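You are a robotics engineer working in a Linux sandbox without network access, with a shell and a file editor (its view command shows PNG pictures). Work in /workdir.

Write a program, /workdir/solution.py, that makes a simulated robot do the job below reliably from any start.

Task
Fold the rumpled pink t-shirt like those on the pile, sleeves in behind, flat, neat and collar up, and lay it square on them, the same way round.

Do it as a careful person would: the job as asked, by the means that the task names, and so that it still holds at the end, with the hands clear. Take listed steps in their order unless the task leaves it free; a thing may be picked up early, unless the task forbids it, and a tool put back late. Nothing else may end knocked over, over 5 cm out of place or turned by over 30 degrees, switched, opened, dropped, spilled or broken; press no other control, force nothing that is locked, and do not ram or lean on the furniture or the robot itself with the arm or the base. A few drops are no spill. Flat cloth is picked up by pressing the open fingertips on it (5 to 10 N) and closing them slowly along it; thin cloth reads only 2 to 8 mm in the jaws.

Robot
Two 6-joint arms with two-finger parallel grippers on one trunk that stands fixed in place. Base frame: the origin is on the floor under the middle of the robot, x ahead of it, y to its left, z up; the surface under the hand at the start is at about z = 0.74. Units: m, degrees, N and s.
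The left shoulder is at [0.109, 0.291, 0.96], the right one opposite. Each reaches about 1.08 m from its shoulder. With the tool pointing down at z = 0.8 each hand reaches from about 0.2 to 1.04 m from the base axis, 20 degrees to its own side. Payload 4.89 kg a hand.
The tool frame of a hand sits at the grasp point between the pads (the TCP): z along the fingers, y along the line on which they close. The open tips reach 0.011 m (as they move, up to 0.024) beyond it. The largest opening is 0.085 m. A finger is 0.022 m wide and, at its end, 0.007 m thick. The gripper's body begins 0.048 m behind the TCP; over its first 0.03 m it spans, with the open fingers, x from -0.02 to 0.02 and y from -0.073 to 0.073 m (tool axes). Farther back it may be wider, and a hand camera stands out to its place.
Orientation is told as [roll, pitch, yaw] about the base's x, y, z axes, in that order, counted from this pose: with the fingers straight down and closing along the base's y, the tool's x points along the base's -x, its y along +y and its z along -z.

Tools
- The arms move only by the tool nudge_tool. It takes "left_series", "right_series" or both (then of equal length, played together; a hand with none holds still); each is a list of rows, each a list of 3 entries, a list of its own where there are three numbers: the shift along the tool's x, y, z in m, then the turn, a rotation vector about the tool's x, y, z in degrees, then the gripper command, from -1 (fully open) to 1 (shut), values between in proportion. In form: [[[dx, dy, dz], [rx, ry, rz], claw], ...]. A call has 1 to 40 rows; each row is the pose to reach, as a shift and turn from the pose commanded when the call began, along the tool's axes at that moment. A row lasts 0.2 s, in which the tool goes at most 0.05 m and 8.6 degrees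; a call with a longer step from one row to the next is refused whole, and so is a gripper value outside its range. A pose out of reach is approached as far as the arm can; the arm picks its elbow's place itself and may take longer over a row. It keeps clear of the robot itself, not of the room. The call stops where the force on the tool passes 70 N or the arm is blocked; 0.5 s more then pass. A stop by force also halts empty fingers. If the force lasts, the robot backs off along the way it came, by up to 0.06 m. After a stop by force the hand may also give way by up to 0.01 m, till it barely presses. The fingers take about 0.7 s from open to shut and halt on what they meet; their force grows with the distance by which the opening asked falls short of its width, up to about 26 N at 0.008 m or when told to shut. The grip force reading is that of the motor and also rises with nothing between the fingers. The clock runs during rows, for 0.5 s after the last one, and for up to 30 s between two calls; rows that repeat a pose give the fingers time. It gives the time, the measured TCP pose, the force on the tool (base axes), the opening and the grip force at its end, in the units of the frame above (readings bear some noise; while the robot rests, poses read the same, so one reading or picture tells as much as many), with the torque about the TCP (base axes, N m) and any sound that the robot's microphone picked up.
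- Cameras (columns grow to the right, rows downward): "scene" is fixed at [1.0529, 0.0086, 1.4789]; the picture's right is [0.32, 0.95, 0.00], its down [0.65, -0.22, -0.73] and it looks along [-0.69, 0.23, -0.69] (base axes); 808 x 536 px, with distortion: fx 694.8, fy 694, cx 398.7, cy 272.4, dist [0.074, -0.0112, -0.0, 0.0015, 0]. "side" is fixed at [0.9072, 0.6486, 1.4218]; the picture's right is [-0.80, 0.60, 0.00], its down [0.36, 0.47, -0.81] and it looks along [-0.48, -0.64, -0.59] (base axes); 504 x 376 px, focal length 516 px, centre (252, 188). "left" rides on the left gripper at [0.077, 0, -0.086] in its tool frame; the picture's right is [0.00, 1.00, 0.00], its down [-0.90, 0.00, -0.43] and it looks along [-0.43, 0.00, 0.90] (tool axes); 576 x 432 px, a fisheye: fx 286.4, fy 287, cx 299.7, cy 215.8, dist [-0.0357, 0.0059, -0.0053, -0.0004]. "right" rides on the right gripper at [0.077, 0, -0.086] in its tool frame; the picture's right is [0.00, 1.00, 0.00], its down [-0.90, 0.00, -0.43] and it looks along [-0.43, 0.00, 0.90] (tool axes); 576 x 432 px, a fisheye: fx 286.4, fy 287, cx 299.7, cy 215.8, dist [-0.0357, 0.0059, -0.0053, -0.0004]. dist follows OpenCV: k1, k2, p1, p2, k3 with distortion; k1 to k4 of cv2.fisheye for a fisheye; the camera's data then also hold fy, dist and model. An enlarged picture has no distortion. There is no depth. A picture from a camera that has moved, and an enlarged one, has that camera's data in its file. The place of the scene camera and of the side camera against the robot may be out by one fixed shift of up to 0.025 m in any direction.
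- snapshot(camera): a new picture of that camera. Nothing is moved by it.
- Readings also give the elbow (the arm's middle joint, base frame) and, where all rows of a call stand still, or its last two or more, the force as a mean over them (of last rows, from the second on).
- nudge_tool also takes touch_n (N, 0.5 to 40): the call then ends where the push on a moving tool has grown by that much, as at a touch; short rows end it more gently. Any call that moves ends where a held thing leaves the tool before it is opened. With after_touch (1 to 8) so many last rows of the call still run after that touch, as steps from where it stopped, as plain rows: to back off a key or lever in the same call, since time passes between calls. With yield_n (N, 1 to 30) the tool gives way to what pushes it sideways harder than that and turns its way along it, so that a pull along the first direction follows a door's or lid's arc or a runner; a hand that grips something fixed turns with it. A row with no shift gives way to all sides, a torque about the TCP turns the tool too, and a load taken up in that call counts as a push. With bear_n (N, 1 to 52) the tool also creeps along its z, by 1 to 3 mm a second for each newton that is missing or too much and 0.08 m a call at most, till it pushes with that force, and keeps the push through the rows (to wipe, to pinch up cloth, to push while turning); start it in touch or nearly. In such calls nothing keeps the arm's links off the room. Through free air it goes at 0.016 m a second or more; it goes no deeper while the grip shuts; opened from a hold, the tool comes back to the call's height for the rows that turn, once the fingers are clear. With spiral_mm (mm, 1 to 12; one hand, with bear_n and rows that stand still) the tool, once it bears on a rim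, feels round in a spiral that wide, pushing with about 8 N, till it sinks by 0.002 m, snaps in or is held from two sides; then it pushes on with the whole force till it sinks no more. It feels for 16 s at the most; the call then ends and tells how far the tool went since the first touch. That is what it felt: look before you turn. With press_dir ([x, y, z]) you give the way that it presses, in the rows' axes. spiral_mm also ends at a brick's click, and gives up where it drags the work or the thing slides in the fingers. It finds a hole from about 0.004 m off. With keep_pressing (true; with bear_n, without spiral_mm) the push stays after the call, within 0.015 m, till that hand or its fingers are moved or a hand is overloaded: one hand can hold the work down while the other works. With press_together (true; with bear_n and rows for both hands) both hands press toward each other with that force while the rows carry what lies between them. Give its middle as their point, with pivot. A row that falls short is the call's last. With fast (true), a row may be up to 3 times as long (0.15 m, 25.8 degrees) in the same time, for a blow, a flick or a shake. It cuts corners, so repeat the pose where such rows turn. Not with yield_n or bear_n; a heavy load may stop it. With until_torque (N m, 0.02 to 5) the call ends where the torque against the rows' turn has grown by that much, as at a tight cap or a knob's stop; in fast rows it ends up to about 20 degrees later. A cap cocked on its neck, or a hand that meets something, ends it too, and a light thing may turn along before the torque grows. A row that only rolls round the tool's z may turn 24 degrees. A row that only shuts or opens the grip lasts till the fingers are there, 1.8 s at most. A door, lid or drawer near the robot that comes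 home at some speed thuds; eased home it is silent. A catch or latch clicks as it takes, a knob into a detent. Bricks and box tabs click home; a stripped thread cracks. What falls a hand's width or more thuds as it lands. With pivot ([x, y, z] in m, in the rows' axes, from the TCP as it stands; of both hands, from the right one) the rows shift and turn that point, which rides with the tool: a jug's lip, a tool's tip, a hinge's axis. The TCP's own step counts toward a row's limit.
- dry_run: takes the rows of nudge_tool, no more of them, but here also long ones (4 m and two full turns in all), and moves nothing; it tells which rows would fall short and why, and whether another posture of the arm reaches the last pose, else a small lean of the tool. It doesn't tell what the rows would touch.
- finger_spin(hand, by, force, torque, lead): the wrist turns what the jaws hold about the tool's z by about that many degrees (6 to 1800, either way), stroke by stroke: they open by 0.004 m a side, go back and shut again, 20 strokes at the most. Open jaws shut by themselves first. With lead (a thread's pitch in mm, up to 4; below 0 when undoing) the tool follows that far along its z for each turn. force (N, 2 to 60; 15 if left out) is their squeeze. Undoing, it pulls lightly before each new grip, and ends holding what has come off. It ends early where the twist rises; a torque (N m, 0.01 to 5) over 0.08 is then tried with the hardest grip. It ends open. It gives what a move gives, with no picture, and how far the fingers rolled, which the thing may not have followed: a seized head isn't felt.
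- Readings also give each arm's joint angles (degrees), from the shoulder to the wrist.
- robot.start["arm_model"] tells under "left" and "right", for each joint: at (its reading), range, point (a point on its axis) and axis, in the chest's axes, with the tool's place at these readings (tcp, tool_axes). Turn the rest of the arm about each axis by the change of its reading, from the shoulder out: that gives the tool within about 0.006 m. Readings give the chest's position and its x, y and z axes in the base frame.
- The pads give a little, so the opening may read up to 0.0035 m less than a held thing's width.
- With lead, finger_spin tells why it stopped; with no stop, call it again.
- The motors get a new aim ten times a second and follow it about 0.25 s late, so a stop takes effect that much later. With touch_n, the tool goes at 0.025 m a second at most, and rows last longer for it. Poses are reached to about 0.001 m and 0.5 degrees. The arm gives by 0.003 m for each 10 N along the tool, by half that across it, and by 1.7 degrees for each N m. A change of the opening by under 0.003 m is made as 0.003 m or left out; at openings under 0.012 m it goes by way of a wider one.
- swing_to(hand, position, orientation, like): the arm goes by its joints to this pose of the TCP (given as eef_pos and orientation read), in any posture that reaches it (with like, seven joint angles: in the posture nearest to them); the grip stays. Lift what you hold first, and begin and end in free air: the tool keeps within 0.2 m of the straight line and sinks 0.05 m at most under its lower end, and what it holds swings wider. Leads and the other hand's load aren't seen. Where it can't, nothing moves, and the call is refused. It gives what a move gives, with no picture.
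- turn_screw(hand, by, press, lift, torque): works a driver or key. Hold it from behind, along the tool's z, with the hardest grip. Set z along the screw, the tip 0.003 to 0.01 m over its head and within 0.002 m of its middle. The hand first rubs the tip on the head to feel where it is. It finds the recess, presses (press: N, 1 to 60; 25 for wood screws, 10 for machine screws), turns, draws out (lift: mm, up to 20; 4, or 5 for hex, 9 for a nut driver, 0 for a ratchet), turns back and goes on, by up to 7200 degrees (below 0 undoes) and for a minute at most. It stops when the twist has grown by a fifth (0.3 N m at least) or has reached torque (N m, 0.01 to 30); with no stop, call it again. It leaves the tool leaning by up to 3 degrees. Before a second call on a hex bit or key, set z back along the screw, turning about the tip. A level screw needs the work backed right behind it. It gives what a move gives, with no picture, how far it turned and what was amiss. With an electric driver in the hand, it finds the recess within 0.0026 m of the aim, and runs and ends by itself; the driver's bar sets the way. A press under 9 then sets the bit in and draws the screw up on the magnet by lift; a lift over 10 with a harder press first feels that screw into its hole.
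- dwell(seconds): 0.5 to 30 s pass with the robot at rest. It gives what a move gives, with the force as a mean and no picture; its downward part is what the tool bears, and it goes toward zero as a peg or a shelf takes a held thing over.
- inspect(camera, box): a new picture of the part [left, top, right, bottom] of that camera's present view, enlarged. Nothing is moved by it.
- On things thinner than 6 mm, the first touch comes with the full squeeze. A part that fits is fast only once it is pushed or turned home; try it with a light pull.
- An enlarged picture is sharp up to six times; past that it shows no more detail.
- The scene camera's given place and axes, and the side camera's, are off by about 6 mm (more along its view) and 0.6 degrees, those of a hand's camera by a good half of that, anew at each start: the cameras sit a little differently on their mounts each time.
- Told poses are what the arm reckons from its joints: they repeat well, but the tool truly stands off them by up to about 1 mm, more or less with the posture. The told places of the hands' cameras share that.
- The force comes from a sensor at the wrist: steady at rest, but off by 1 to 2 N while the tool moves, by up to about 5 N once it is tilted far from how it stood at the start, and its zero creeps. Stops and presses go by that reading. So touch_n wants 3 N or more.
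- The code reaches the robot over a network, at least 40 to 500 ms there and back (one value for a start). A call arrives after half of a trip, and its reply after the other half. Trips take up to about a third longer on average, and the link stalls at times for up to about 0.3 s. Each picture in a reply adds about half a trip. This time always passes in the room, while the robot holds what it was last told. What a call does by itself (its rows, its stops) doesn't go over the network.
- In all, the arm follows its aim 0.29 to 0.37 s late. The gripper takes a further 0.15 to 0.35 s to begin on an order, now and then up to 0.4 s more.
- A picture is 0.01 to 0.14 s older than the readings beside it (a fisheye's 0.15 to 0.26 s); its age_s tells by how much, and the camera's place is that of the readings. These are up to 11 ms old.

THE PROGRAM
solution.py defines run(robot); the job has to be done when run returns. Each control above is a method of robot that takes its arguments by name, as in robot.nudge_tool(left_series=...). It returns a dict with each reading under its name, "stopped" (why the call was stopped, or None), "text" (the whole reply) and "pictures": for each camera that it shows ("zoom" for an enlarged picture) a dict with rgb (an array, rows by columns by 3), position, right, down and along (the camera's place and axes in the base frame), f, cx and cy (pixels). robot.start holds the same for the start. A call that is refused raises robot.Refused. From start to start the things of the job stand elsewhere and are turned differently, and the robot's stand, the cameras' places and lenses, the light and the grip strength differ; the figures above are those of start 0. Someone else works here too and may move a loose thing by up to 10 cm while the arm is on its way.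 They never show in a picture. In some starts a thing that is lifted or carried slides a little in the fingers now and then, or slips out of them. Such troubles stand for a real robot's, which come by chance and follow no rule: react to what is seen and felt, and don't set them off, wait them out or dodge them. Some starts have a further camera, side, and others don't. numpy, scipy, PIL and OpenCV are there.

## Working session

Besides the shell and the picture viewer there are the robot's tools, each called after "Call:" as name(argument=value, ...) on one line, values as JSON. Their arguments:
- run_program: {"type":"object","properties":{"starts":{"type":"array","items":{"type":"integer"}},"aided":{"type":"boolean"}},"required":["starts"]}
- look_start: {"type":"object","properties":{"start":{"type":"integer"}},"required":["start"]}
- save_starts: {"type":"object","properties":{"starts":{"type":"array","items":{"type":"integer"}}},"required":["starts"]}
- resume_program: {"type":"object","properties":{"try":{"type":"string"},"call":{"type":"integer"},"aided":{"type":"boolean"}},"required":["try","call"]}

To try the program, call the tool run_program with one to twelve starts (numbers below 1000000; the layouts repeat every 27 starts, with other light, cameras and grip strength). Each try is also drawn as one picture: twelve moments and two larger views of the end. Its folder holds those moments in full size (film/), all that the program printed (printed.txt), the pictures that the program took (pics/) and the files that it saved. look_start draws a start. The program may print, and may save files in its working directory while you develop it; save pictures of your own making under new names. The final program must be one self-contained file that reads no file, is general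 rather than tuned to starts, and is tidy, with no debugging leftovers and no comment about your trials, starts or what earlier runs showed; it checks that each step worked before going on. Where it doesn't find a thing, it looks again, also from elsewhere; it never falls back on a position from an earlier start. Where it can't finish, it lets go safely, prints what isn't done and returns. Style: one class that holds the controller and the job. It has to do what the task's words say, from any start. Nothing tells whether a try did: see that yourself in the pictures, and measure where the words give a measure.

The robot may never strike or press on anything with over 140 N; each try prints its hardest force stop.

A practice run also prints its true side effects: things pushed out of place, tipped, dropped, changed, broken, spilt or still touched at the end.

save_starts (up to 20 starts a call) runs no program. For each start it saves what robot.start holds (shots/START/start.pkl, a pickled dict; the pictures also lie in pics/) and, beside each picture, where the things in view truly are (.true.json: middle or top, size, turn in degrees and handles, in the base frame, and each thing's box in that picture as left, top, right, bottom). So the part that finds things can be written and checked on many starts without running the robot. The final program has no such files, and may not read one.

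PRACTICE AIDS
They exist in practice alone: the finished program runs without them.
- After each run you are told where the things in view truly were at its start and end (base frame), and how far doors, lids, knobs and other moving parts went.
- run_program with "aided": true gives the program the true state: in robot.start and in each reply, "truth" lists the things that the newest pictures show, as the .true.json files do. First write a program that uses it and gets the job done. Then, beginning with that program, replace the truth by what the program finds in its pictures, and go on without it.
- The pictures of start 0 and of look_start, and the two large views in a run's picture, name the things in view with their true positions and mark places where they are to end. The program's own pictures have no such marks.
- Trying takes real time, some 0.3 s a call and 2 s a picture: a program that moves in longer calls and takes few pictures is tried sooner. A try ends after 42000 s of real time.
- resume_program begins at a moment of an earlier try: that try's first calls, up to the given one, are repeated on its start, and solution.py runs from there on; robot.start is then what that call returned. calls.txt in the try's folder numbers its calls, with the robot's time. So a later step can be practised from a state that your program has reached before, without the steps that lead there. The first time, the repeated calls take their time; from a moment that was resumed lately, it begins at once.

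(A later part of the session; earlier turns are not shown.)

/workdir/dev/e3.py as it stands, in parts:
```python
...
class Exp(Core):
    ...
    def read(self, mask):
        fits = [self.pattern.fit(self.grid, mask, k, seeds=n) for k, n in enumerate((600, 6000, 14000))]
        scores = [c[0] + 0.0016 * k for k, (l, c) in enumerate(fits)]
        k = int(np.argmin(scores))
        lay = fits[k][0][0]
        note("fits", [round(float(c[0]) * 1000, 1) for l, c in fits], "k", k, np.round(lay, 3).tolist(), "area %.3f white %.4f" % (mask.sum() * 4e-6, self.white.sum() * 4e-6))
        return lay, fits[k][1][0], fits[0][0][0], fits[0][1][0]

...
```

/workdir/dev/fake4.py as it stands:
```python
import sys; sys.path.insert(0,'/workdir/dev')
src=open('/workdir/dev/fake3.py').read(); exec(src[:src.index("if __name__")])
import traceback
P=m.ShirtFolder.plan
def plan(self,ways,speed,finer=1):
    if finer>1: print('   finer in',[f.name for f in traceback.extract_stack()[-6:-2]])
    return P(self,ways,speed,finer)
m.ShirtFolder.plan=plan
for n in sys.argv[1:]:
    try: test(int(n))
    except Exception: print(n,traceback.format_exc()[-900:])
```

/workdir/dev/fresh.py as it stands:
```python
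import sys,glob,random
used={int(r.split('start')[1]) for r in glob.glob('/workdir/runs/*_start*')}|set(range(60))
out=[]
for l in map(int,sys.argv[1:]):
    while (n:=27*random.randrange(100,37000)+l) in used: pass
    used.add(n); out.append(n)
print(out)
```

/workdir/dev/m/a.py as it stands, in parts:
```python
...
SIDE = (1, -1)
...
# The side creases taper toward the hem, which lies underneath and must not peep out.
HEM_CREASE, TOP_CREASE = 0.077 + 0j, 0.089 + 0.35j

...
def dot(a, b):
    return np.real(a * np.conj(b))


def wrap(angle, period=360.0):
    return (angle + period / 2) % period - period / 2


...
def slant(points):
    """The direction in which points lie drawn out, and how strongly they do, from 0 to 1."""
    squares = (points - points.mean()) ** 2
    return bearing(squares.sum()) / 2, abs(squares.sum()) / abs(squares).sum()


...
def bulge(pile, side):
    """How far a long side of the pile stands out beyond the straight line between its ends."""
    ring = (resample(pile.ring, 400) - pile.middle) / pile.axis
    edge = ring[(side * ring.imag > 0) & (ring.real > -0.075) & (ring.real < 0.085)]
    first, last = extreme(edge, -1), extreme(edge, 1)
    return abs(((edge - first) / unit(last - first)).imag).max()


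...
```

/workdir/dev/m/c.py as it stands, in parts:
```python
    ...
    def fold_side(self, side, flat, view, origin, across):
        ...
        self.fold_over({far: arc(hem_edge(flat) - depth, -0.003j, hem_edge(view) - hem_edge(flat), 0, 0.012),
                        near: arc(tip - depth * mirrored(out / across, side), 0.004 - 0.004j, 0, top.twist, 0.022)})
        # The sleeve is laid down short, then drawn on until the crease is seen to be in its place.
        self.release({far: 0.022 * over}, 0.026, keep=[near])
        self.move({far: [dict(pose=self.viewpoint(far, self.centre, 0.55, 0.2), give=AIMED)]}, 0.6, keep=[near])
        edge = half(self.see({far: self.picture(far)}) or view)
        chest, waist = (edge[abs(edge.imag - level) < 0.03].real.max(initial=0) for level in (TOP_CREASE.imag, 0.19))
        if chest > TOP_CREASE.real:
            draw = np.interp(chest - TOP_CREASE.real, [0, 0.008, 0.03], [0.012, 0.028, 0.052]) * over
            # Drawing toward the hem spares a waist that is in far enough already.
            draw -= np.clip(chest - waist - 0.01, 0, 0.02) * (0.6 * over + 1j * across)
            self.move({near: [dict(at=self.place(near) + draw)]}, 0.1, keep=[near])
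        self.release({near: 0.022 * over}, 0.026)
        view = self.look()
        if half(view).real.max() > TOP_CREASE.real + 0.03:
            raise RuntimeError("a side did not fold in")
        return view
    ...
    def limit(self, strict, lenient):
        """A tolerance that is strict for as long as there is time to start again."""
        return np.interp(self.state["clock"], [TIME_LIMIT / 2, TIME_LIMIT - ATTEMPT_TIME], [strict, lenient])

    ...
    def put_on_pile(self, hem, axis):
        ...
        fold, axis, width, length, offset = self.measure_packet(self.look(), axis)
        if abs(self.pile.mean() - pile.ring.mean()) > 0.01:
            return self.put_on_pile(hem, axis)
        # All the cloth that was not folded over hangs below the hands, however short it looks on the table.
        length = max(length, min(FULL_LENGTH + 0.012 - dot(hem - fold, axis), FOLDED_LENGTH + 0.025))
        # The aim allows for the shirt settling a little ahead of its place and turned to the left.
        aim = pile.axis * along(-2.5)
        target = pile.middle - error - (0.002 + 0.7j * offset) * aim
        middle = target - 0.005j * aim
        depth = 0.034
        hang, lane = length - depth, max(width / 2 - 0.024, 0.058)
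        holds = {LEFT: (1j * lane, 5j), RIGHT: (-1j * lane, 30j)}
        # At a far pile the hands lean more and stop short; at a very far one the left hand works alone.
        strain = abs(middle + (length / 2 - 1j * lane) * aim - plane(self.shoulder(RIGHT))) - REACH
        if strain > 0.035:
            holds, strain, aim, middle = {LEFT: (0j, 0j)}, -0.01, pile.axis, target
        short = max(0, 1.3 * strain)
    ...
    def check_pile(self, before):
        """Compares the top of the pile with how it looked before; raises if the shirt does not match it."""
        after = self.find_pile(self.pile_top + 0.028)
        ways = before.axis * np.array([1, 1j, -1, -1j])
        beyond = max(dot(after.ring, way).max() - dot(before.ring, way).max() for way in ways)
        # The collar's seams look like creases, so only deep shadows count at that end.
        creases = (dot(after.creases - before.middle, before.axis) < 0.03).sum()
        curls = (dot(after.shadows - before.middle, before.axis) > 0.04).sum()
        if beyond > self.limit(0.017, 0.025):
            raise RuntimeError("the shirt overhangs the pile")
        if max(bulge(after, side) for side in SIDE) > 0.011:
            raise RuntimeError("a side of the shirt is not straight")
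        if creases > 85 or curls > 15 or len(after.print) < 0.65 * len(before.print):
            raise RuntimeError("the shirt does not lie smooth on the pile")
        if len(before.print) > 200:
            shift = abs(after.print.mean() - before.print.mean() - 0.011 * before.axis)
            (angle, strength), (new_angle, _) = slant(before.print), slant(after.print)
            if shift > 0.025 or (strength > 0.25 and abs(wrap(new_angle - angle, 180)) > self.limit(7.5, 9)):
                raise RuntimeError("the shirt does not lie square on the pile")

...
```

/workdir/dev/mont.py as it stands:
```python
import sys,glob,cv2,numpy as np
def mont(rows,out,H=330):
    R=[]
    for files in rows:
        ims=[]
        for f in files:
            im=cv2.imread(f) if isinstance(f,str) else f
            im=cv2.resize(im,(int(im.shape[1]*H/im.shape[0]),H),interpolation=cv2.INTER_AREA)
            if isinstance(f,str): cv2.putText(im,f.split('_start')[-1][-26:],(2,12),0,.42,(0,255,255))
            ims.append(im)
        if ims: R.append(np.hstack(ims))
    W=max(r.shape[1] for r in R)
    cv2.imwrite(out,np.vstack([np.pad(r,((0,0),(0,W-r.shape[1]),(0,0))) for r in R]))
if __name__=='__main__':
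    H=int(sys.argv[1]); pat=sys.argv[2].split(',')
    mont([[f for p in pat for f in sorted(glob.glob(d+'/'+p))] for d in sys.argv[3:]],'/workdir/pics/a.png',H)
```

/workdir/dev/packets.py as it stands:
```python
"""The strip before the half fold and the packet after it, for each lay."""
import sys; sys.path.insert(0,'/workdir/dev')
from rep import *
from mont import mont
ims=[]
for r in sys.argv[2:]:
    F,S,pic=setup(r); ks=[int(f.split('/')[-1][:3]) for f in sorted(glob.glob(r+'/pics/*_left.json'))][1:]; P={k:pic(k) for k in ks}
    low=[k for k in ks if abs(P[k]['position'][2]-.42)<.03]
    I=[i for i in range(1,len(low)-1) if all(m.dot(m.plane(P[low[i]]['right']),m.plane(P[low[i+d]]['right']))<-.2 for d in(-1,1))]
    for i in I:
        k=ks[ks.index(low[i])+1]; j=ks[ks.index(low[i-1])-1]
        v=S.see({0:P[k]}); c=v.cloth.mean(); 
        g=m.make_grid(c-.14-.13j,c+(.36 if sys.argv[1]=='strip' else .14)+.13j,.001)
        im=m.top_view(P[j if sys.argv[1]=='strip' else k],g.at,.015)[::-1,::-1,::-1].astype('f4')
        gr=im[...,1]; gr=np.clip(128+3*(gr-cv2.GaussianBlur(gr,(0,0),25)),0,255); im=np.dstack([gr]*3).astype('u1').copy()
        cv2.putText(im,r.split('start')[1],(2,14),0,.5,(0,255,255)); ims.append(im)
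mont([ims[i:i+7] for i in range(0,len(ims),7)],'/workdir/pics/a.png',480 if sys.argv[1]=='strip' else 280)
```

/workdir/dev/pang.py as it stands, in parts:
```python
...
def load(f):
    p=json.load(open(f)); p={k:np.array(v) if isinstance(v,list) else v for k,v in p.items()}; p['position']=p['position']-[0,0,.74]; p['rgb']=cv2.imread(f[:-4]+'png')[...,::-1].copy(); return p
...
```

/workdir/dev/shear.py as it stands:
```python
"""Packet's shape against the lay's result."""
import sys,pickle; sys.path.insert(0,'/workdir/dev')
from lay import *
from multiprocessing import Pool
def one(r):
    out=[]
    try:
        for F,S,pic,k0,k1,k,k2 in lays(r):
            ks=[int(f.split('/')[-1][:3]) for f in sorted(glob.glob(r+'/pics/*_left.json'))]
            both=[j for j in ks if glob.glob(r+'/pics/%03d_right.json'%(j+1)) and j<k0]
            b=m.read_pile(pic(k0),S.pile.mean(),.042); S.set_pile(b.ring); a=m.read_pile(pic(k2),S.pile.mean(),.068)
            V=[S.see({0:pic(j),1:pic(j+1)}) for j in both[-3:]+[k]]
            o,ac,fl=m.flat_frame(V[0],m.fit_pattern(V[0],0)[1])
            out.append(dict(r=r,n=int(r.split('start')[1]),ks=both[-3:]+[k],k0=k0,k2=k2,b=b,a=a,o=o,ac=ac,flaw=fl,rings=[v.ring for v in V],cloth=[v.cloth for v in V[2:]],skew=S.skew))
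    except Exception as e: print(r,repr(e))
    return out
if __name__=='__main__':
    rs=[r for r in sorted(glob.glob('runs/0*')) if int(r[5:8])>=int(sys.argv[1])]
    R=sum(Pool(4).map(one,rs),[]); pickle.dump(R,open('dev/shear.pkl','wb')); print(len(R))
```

```bash
cd /workdir && cmp solution.py dev/final_031.py && python3 dev/fin3.py runs/031_* && cp pics/a.png pics/b.png && python3 dev/pang.py runs/031_* && python3 dev/packets.py packet runs/031_* && cp pics/a.png pics/c.png && python3 dev/packets.py strip runs/031_*
```

```text
106593 beyond far/left/near/right [8, -3, -3, 16] print shift (15-7j)
181627 beyond far/left/near/right [12, 5, -2, 5] print shift (19+0j)
301265 beyond far/left/near/right [3, -5, 3, 13] print shift (8-1j)
450998 beyond far/left/near/right [8, 3, -3, 11] print shift (14-10j)
506848 beyond far/left/near/right [8, -2, -3, 1] print shift (16-6j)
506848 beyond far/left/near/right [8, 8, -2, 6] print shift (6-3j)
551304 beyond far/left/near/right [9, 8, 5, 6] print shift (14+13j)
551304 beyond far/left/near/right [-1, 5, 3, -1] print shift (4+6j)
595372 beyond far/left/near/right [18, 6, 2, 8] print shift (14+10j)
595372 beyond far/left/near/right [4, 8, 6, 20] print shift (6-30j)
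595372 beyond far/left/near/right [8, 8, 4, 8] print shift (14-5j)
730743 beyond far/left/near/right [11, 1, -5, 7] print shift (11-7j)
759774 beyond far/left/near/right [-5, -1, 4, 6] print shift (-8+3j)
76205 beyond far/left/near/right [7, 10, 2, 0] print shift (10+2j)
76205 beyond far/left/near/right [9, 3, 0, 8] print shift (19-7j)
885657 beyond far/left/near/right [-4, -2, 15, 19] print shift (13-7j)
885657 beyond far/left/near/right [-2, 11, 13, -4] print shift (9-10j)
990757 beyond far/left/near/right [-5, 13, 8, 11] print shift (-16-2j)
990757 beyond far/left/near/right [13, 6, 9, 6] print shift (-15+8j)
990757 beyond far/left/near/right [9, 0, -2, 13] print shift (11-9j)
031 106593 print n 1335 1192 ecc 0.48 0.44 before vs axis 30.4 turn -2.5 outline turn -1.7
031 181627 print n 1286 1144 ecc 0.47 0.48 before vs axis 32.0 turn 1.3 outline turn 0.1
031 301265 print n 1281 1140 ecc 0.46 0.46 before vs axis 30.6 turn -1.7 outline turn -4.8
031 450998 print n 1401 1300 ecc 0.48 0.47 before vs axis 29.5 turn -1.4 outline turn -0.7
031 506848 print n 1452 1344 ecc 0.47 0.50 before vs axis 31.4 turn 7.9 outline turn 1.2
031 506848 print n 1457 1316 ecc 0.48 0.48 before vs axis 29.7 turn 0.6 outline turn -3.2
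031 551304 print n 1535 1398 ecc 0.47 0.48 before vs axis 30.4 turn 5.1 outline turn 2.7
031 551304 print n 1511 1383 ecc 0.48 0.48 before vs axis 30.7 turn 6.0 outline turn 1.2
031 595372 print n 1391 1203 ecc 0.48 0.53 before vs axis 31.2 turn 2.2 outline turn 0.0
031 595372 print n 1392 1146 ecc 0.48 0.32 before vs axis 31.3 turn -1.6 outline turn 0.0
031 595372 print n 1282 1203 ecc 0.47 0.48 before vs axis 31.2 turn -4.4 outline turn 0.0
031 730743 print n 1434 1334 ecc 0.48 0.50 before vs axis 30.4 turn 1.4 outline turn -2.2
031 759774 print n 1484 1348 ecc 0.47 0.44 before vs axis 29.9 turn -1.9 outline turn -2.6
031 76205 print n 1324 1197 ecc 0.47 0.55 before vs axis 30.5 turn 9.7 outline turn 5.1
031 76205 print n 1278 1304 ecc 0.48 0.49 before vs axis 30.7 turn 4.2 outline turn 0.4
031 885657 print n 1325 1164 ecc 0.47 0.46 before vs axis 31.0 turn -7.6 outline turn -4.5
031 885657 print n 1335 1179 ecc 0.46 0.43 before vs axis 30.7 turn -0.2 outline turn -0.7
031 990757 print n 1353 1288 ecc 0.48 0.47 before vs axis 30.6 turn 4.2 outline turn -0.0
031 990757 print n 1353 1205 ecc 0.48 0.47 before vs axis 30.3 turn -6.6 outline turn -6.6
031 990757 print n 1354 1323 ecc 0.47 0.45 before vs axis 30.4 turn 0.0 outline turn -3.6
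```

View /workdir/pics/b.png

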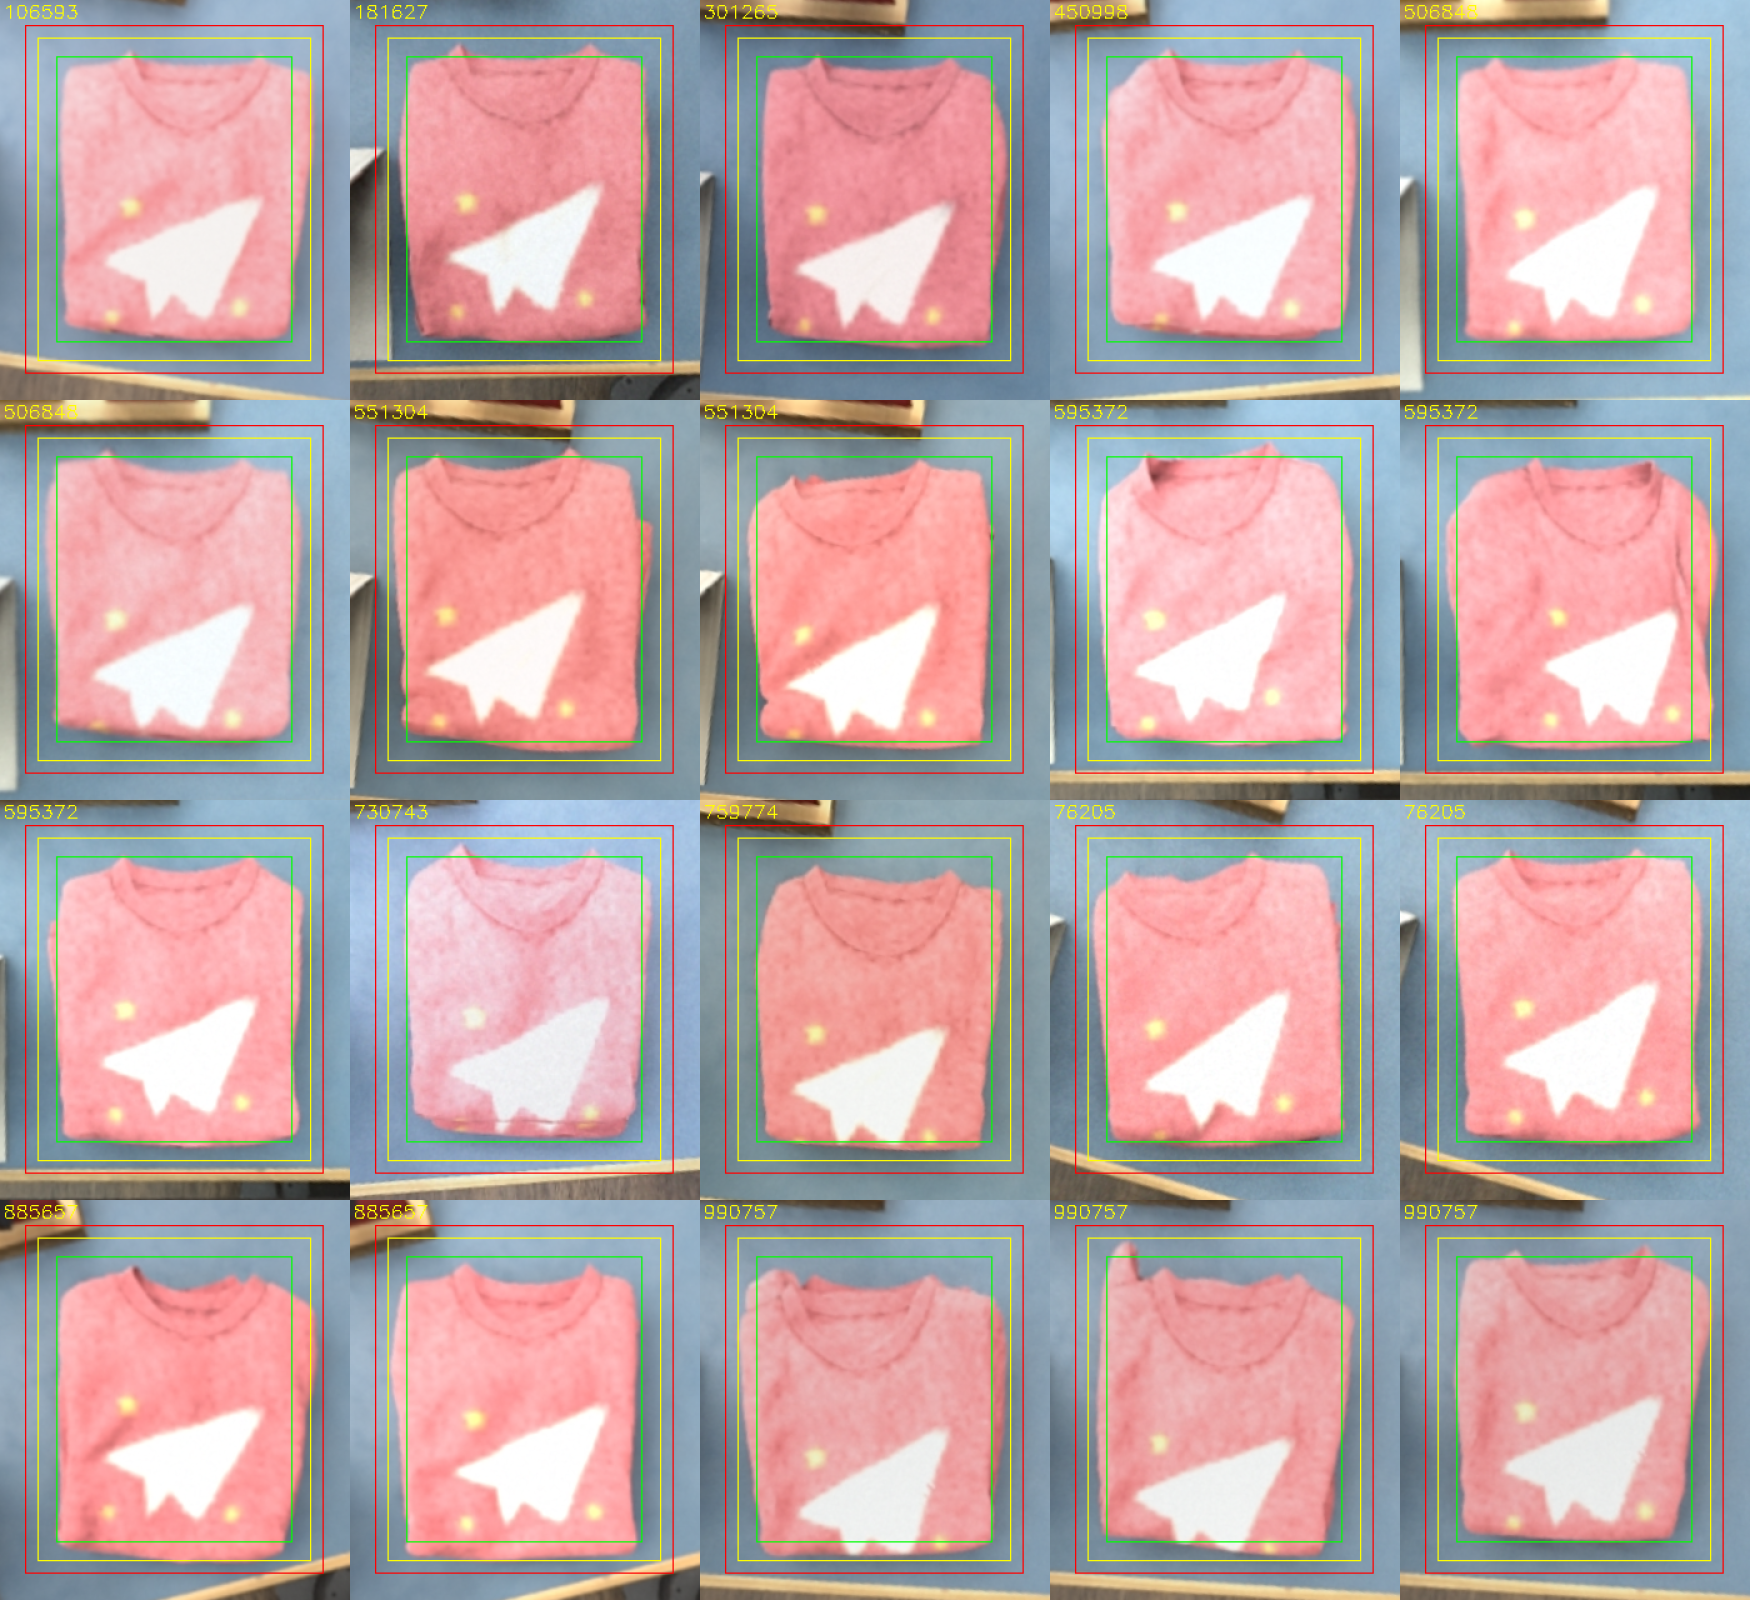

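View /workdir/pics/c.png

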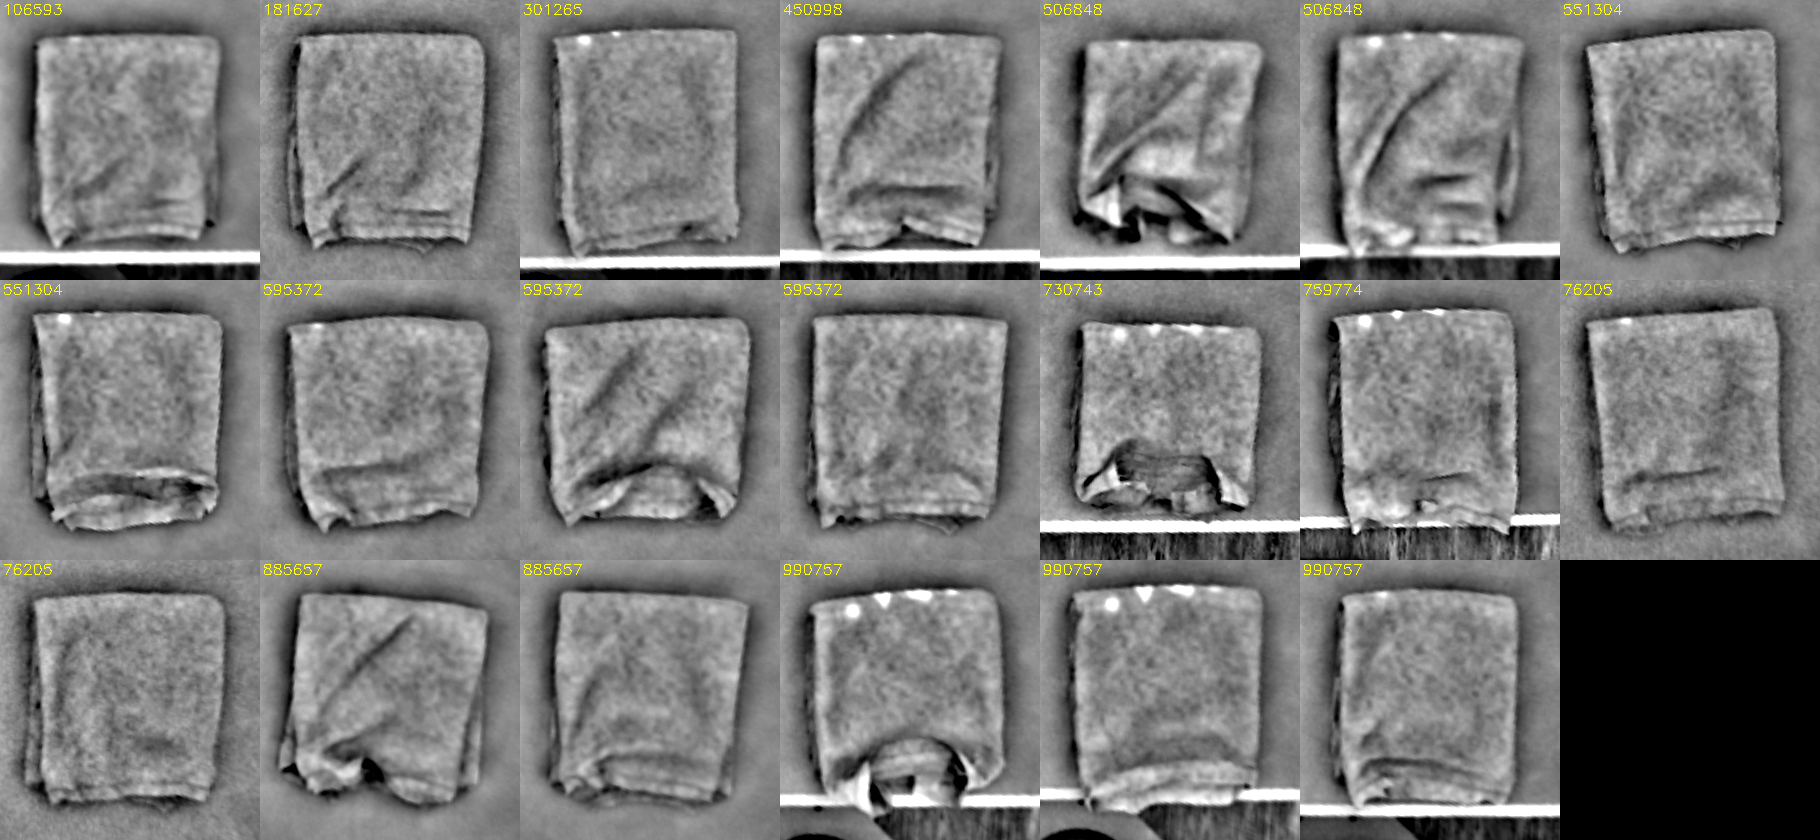

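```bash
cd /workdir && cmp solution.py dev/final_031.py && python3 dev/fresh.py 16
```

```text
[124108]
```

Call:
run_program(starts=[124108])

```text
start 124108: the program ran to its end; ended at 288 s after 134 calls; force stops 0; side effects: none; picture: runs/032_start124108/film.png
truly, at the start (base frame, m): pink t-shirt middle [0.638, 0.015, 0.77], its own corners (two of the hem, then the upper outer ends) [[0.632, 0.051, 0.741], [0.687, 0.072, 0.742], [0.645, 0.07, 0.763], [0.655, -0.014, 0.741]], the middle of its top edge [0.71, 0.017, 0.743], 21% lying open; folded pink t-shirt middle [0.817, 0.256, 0.771], turned -130.0 degrees
truly, at the end (base frame, m): pink t-shirt middle [0.814, 0.256, 0.794], its own corners (two of the hem, then the upper outer ends) [[0.914, 0.216, 0.784], [0.843, 0.146, 0.787], [0.835, 0.271, 0.807], [0.811, 0.255, 0.787]], the middle of its top edge [0.886, 0.174, 0.783], 27% lying open; folded pink t-shirt middle [0.817, 0.256, 0.771], turned -130.0 degrees; folded pink t-shirt middle [0.815, 0.251, 0.75], turned -132.0 degrees; star pane middle [1.021, 0.177, 0.798], turned 45.0 degrees; moon pane middle [1.082, 0.116, 0.798], turned 45.0 degrees; house pane middle [1.103, 0.259, 0.798], turned 45.0 degrees; pane rack middle [1.092, 0.188, 0.751], turned 45.0 degrees; tree pane middle [1.164, 0.198, 0.798], turned 45.0 degrees
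The shirt lies folded on the pile.
```

```bash
cd /workdir && cmp solution.py dev/final_031.py && python3 dev/fin3.py runs/032_* && python3 dev/pang.py runs/032_* && cp dev/shear.pkl dev/shear_old.pkl && python3 dev/shear.py 31 && cat > /tmp/w.py <<'E'
import sys,pickle; sys.path.insert(0,'/workdir/dev')
from stages import m,np
for name in ('shear_old','shear'):
    W=[]
    for d in pickle.load(open('dev/%s.pkl'%name,'rb')):
        s=(d['cloth'][0]-d['o'])/(-1j*d['ac'])
        w=[1000*(np.ptp(np.percentile(s.imag[abs(s.real-l)<.015],[2,98]))+.004) for l in (-.36,-.22,-.05)]
        if w[0]<215: W.append(w)
    W=np.array(W); print(name,len(W),'chest/waist/hem mean',W.mean(0).round(),'sd',W.std(0).round(1),'min',W.min(0).round(),'waist<155:',(W[:,1]<155).sum())
E
python3 /tmp/w.py
```

```text
124108 beyond far/left/near/right [9, 1, -4, 11] print shift (8+2j)
032 124108 print n 1432 1373 ecc 0.47 0.48 before vs axis 33.0 turn -4.4 outline turn -4.4
21
shear_old 92 chest/waist/hem mean [178. 165. 153.] sd [4.8 9.9 9.7] min [164. 141. 120.] waist<155: 15
shear 20 chest/waist/hem mean [185. 180. 168.] sd [5.5 5.3 4.1] min [176. 170. 160.] waist<155: 0
```

View /workdir/pics/a.png

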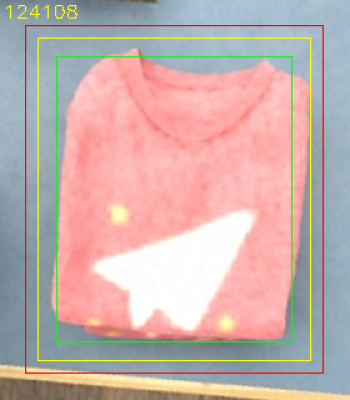

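View /workdir/runs/031_start551304/film.png

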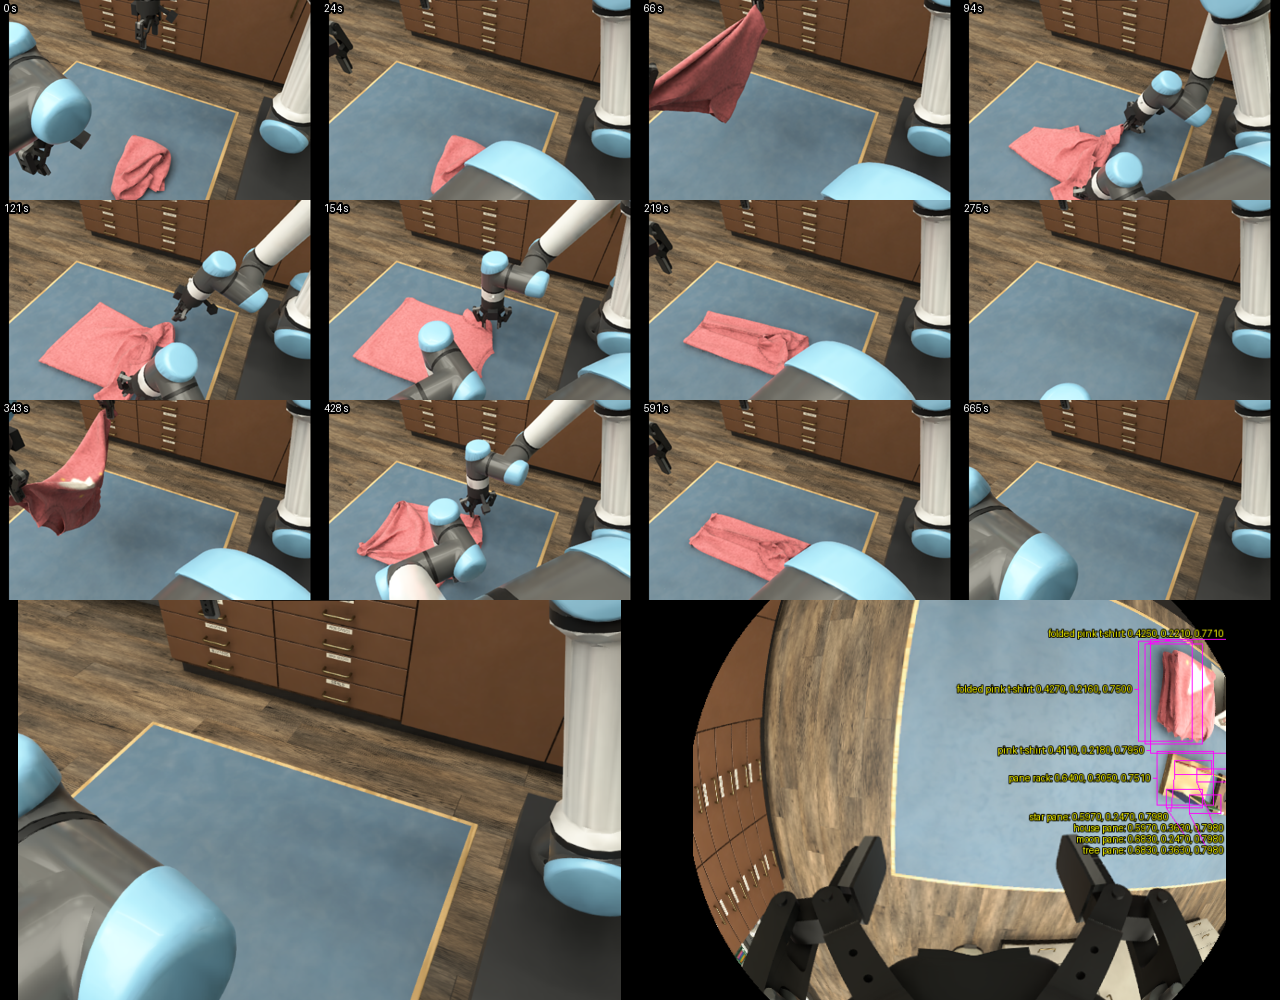

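```bash
cd /workdir && cat > /tmp/w2.py <<'E'
import sys,pickle,warnings; warnings.simplefilter('ignore'); sys.path.insert(0,'/workdir/dev')
from stages import m,np
np.set_printoptions(legacy='1.25',suppress=True,precision=2,linewidth=200)
T=[]
for name in ('shear_old','shear'):
    for d in pickle.load(open('dev/%s.pkl'%name,'rb')):
        s=(d['cloth'][0]-d['o'])/(-1j*d['ac']); a,b=d['a'],d['b']
        w=[1000*(np.ptp(np.percentile(s.imag[abs(s.real-l)<.015],[2,98]))+.004) for l in (-.36,-.22,-.05)]
        if w[0]>215 or len(a.print)<600: continue
        be=[1000*(m.dot(a.ring,x).max()-m.dot(b.ring,x).max()) for x in b.axis*np.array([1,1j,-1,-1j])]
        sh=1000*(a.print.mean()-b.print.mean())/b.axis
        T.append(w+be+[1000*max(m.bulge(a,s) for s in m.SIDE),m.wrap(m.slant(a.print)[0]-m.slant(b.print)[0],180),sh.real,sh.imag,name=='shear',int(d['r'][5:8])])
T=np.array(T,float); print('chest waist hem | far left near right | bulge turn dx dy')
for name,s in (('022-030',(T[:,-1]>=22)&(T[:,-2]==0)),('031+',T[:,-2]==1)):
    print(name,s.sum(),T[s,:11].mean(0).round(1),'\n   sd',T[s,:11].std(0).round(1))
for lo,hi in ((120,148),(148,156),(156,162),(162,168),(168,180)):
    s=(T[:,2]>=lo)&(T[:,2]<hi); print('hem',lo,hi,s.sum(),'w',T[s,:3].mean(0).round(),'width over pile %.1f'%(T[s,4]+T[s,6]).mean(),'worst side %.1f'%np.maximum(T[s,4],T[s,6]).mean(),'bulge %.1f'%T[s,7].mean(),'bulge>9: %d'%(T[s,7]>9).sum())
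X=np.c_[np.ones(len(T)),T[:,:3]-[180,170,156]]
for n,y in (('width',T[:,4]+T[:,6]),('bulge',T[:,7])):
    k=np.linalg.lstsq(X,y,rcond=None)[0]; print(n,k,'sd %.1f -> %.1f'%(y.std(),(y-X@k).std()))
E
python3 /tmp/w2.py; python3 dev/sides.py | cut -c1-150
```

```text
chest waist hem | far left near right | bulge turn dx dy
022-030 51 [178.  163.9 152.2   6.3  -1.2   2.8   5.    7.4   0.5   9.1  -0.5] 
   sd [ 5.1  9.9 10.8  6.1  5.3  6.2  5.   2.8  5.5  8.   7.6]
031+ 20 [185.2 180.3 168.    6.    4.1   2.9   8.2   7.3   0.7   7.9  -2.6] 
   sd [5.5 5.3 4.1 6.2 4.9 5.5 5.8 2.6 4.4 9.6 9.3]
hem 120 148 24 w [176. 157. 142.] width over pile 1.2 worst side 5.0 bulge 6.3 bulge>9: 2
hem 148 156 26 w [178. 164. 152.] width over pile 5.2 worst side 8.2 bulge 7.3 bulge>9: 5
hem 156 162 25 w [179. 168. 158.] width over pile 4.3 worst side 5.7 bulge 7.3 bulge>9: 5
hem 162 168 24 w [181. 176. 165.] width over pile 8.9 worst side 7.9 bulge 7.0 bulge>9: 5
hem 168 180 11 w [187. 183. 172.] width over pile 13.7 worst side 10.4 bulge 7.8 bulge>9: 4
width [ 6.18  0.6  -0.02  0.15] sd 7.2 -> 5.7
bulge [ 7.06 -0.06  0.01  0.04] sd 2.7 -> 2.6
side -1 levels (0.03, 0.09, 0.15, 0.21, 0.27, 0.31, 0.35)
031 450998 L17 hem 0.93 -0.17 far 1 | mid  89  93  93  92  94  96  96 | after  77  79  81  80  84  88  88 | end  81  84  90
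031 990757 L19 hem 0.92  0.08 far 1 | mid  90  91  94  99  99 104 108 | after  82  83  84  85  87  88  90 | end  85  85  90
031 506848 L 4 hem 0.93 -0.20 far 1 | mid  88  91  92  93  98  99 103 | after  81  83  82  82  85  87  87 | end  85  85  91
031 759774 L21 hem 0.97  0.08 far 1 | mid  88  92  91  91  93  93  97 | after  84  86  87  89  89  89  90 | end  82  87  87
031 730743 L15 hem 1.02  0.08 far 1 | mid  83  83  86  87  88  89  91 | after  79  83  84  85  86  87  87 | end  83  87  89
031 551304 L18 hem 0.82 -0.12 far 1 | mid  84  91  94  96  99 102 103 | after  86  89  90  88  89  92  91 | end  89  90  92
031 990757 L19 hem 0.92  0.09 far 1 | mid  80  85  87  91  92  95  95 | after  78  83  87  90  90  93  95 | end  83  90  93
031 301265 L26 hem 0.89  0.04 far 1 | mid  78  85  90  92  95  97 101 | after  82  85  88  89  91  91  95 | end  85  91  91
031  76205 L11 hem 0.82 -0.16 far 1 | mid  81  85  87  89  93  93  94 | after  81  83  85  85  87  88  90 | end  87  91  93
031 885657 L 3 hem 0.82 -0.08 far 1 | mid  91  97  98 100 104 108 113 | after  91  94  94  92  92  94  96 | end  89  92  94
031 595372 L22 hem 0.83 -0.01 far 1 | mid  83  89  94  99 106 107 111 | after  85  91  94  92  94  95  95 | end  91  92  94
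031  76205 L11 hem 0.83 -0.19 far 1 | mid  79  84  87  90  92  95  99 | after  81  86  89  90  90  91  93 | end  86  92  97
031 990757 L19 hem 0.92  0.10 far 1 | mid  84  91  92  98  99 100 100 | after  82  86  89  92  93  94  96 | end  87  93  95
031 551304 L18 hem 0.83 -0.13 far 1 | mid  85  87  92  97  98 100 103 | after  85  87  90  91  92  94  95 | end  85  93  96
031 595372 L22 hem 0.82 -0.00 far 1 | mid  85  90  92  95  95  96  96 | after  85  90  90  91  91  94  94 | end  92  93  96
031 885657 L 3 hem 0.82 -0.08 far 1 | mid  91  93  97 101 103 108 111 | after  91  93  93  93  93  94  95 | end  89  93  96
032 124108 L16 hem 0.68  0.39 far 1 | mid  89  92  93  93  96  96  97 | after  91  92  93  91  94  94  93 | end  90  93  94
031 181627 L25 hem 0.82  0.01 far 1 | mid  89  92  94  96  97  99  97 | after  87  90  92  94  93  95  93 | end  90  94  95
031 506848 L 4 hem 0.93 -0.19 far 1 | mid  86  93  93  94  98  99  99 | after  86  89  91  94  94  95  95 | end  89  94  95
031 595372 L22 hem 0.84  0.02 far 1 | mid  82  92 101 103 104 109 106 | after  84  91  95  97  96  99  98 | end  92  97  99
side 1 levels (0.03, 0.09, 0.15, 0.21, 0.27, 0.31, 0.35)
031 990757 L19 hem 0.92  0.08 far 0 | mid  80  87  90  92  93  96  98 | after  82  83  84  86  89  92  94 | end  83  86  92
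031 301265 L26 hem 0.89  0.04 far 0 | mid  88  90  89  90  91  94  96 | after  86  88  89  88  87  90  90 | end  88  88  90
031 506848 L 4 hem 0.93 -0.19 far 0 | mid  84  83  83  84  84  85  87 | after  80  81  85  88  88  89  91 | end  81  88  89
031 551304 L18 hem 0.83 -0.13 far 0 | mid  87  92  93  94  98 101 104 | after  84  86  89  88  87  91  92 | end  86  88  91
031 181627 L25 hem 0.82  0.01 far 0 | mid  77  82  84  84  87  89  89 | after  79  84  84  88  89  91  93 | end  84  88  91
031 595372 L22 hem 0.83 -0.01 far 0 | mid  82  88  93  94  92  95  97 | after  82  88  89  89  92  95  97 | end  88  89  95
031 551304 L18 hem 0.82 -0.12 far 0 | mid  82  87  89  92  93  98 101 | after  84  83  87  90  89  90  91 | end  83  90  90
031 990757 L19 hem 0.92  0.10 far 0 | mid  83  88  92  95  96 102 103 | after  84  86  88  91  92  95  95 | end  86  91  95
031 730743 L15 hem 1.02  0.08 far 0 | mid  90  89  88  89  90  93  95 | after  86  87  88  91  90  91  93 | end  87  91  91
031  76205 L11 hem 0.82 -0.16 far 0 | mid  90  98  98 100 100 100 103 | after  86  90  92  91  90  91  91 | end  90  91  91
031 759774 L21 hem 0.97  0.08 far 0 | mid  83  85  91  91  94  97  99 | after  81  83  89  91  92  93  93 | end  83  91  93
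031 506848 L 4 hem 0.93 -0.20 far 0 | mid  80  90  95  96  96  96  99 | after  83  88  91  91  90  90  91 | end  88  91  90
031  76205 L11 hem 0.83 -0.19 far 0 | mid  92  94  99  98  93  94  97 | after  88  88  91  92  89  90  91 | end  88  92  90
031 990757 L19 hem 0.92  0.09 far 0 | mid  79  83  90  92  92  94  93 | after  83  87  90  92  92  94  93 | end  87  92  94
031 885657 L 3 hem 0.82 -0.08 far 0 | mid  81  85  88  89  91  93  96 | after  81  88  90  92  91  93  92 | end  88  92  93
032 124108 L16 hem 0.68  0.39 far 1 | mid  77  84  89  95  98 104 109 | after  79  84  88  93  94  96  95 | end  84  93  96
031 595372 L22 hem 0.82 -0.00 far 0 | mid  87  90  92  93  93  94  96 | after  87  90  92  93  93  94  96 | end  90  93  94
031 885657 L 3 hem 0.82 -0.08 far 0 | mid  82  89  97 101 102 109 124 | after  87  90  95  96  94  95 102 | end  90  96  95
031 450998 L17 hem 0.93 -0.17 far 0 | mid  87  97  99 100 102 108 112 | after  89  93  97  98  96  96  94 | end  93  98  96
031 595372 L22 hem 0.84  0.02 far 0 | mid  86  92  99 101 104 105 114 | after  88  96  99 103 102 105 106 | end  96 103 105
```

```bash
cd /workdir && python3 - <<'E'
def rep(p,a,b):
    s=open(p).read(); assert s.count(a)==1,(s.count(a),a); open(p,'w').write(s.replace(a,b))
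rep('dev/m/a.py','HEM_CREASE, TOP_CREASE = 0.077 + 0j, 0.089 + 0.35j','HEM_CREASE, TOP_CREASE = 0.074 + 0j, 0.086 + 0.35j')
rep('dev/m/c.py','[0.012, 0.028, 0.052]','[0.012, 0.028, 0.055]')
rep('dev/m/c.py','middle = target - 0.005j * aim','middle = target - 0.003j * aim')
rep('dev/m/c.py','for side in SIDE) > 0.011:','for side in SIDE) > self.limit(0.011, 0.015):')
E
./mk.sh final && diff dev/final_031.py solution.py; awk 'length>120' solution.py; python3 dev/fake4.py 5 16 14 && cp solution.py dev/final_033.py && python3 dev/fresh.py 0 1 2 5 6 7 9 12 13 14 18 23
```

```text
45c45
< HEM_CREASE, TOP_CREASE = 0.077 + 0j, 0.089 + 0.35j
---
> HEM_CREASE, TOP_CREASE = 0.074 + 0j, 0.086 + 0.35j
1109c1109
<             draw = np.interp(chest - TOP_CREASE.real, [0, 0.008, 0.03], [0.012, 0.028, 0.052]) * over
---
>             draw = np.interp(chest - TOP_CREASE.real, [0, 0.008, 0.03], [0.012, 0.028, 0.055]) * over
1208c1208
<         middle = target - 0.005j * aim
---
>         middle = target - 0.003j * aim
1266c1266
<         if max(bulge(after, side) for side in SIDE) > 0.011:
---
>         if max(bulge(after, side) for side in SIDE) > self.limit(0.011, 0.015):
The shirt lies folded on the pile.
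5 clock 215 cpu 8
The shirt lies folded on the pile.
16 clock 216 cpu 8
The shirt lies folded on the pile.
14 clock 218 cpu 10
[16848, 3970, 68501, 719420, 574377, 337318, 57573, 720453, 222574, 738977, 943992, 20867]
```

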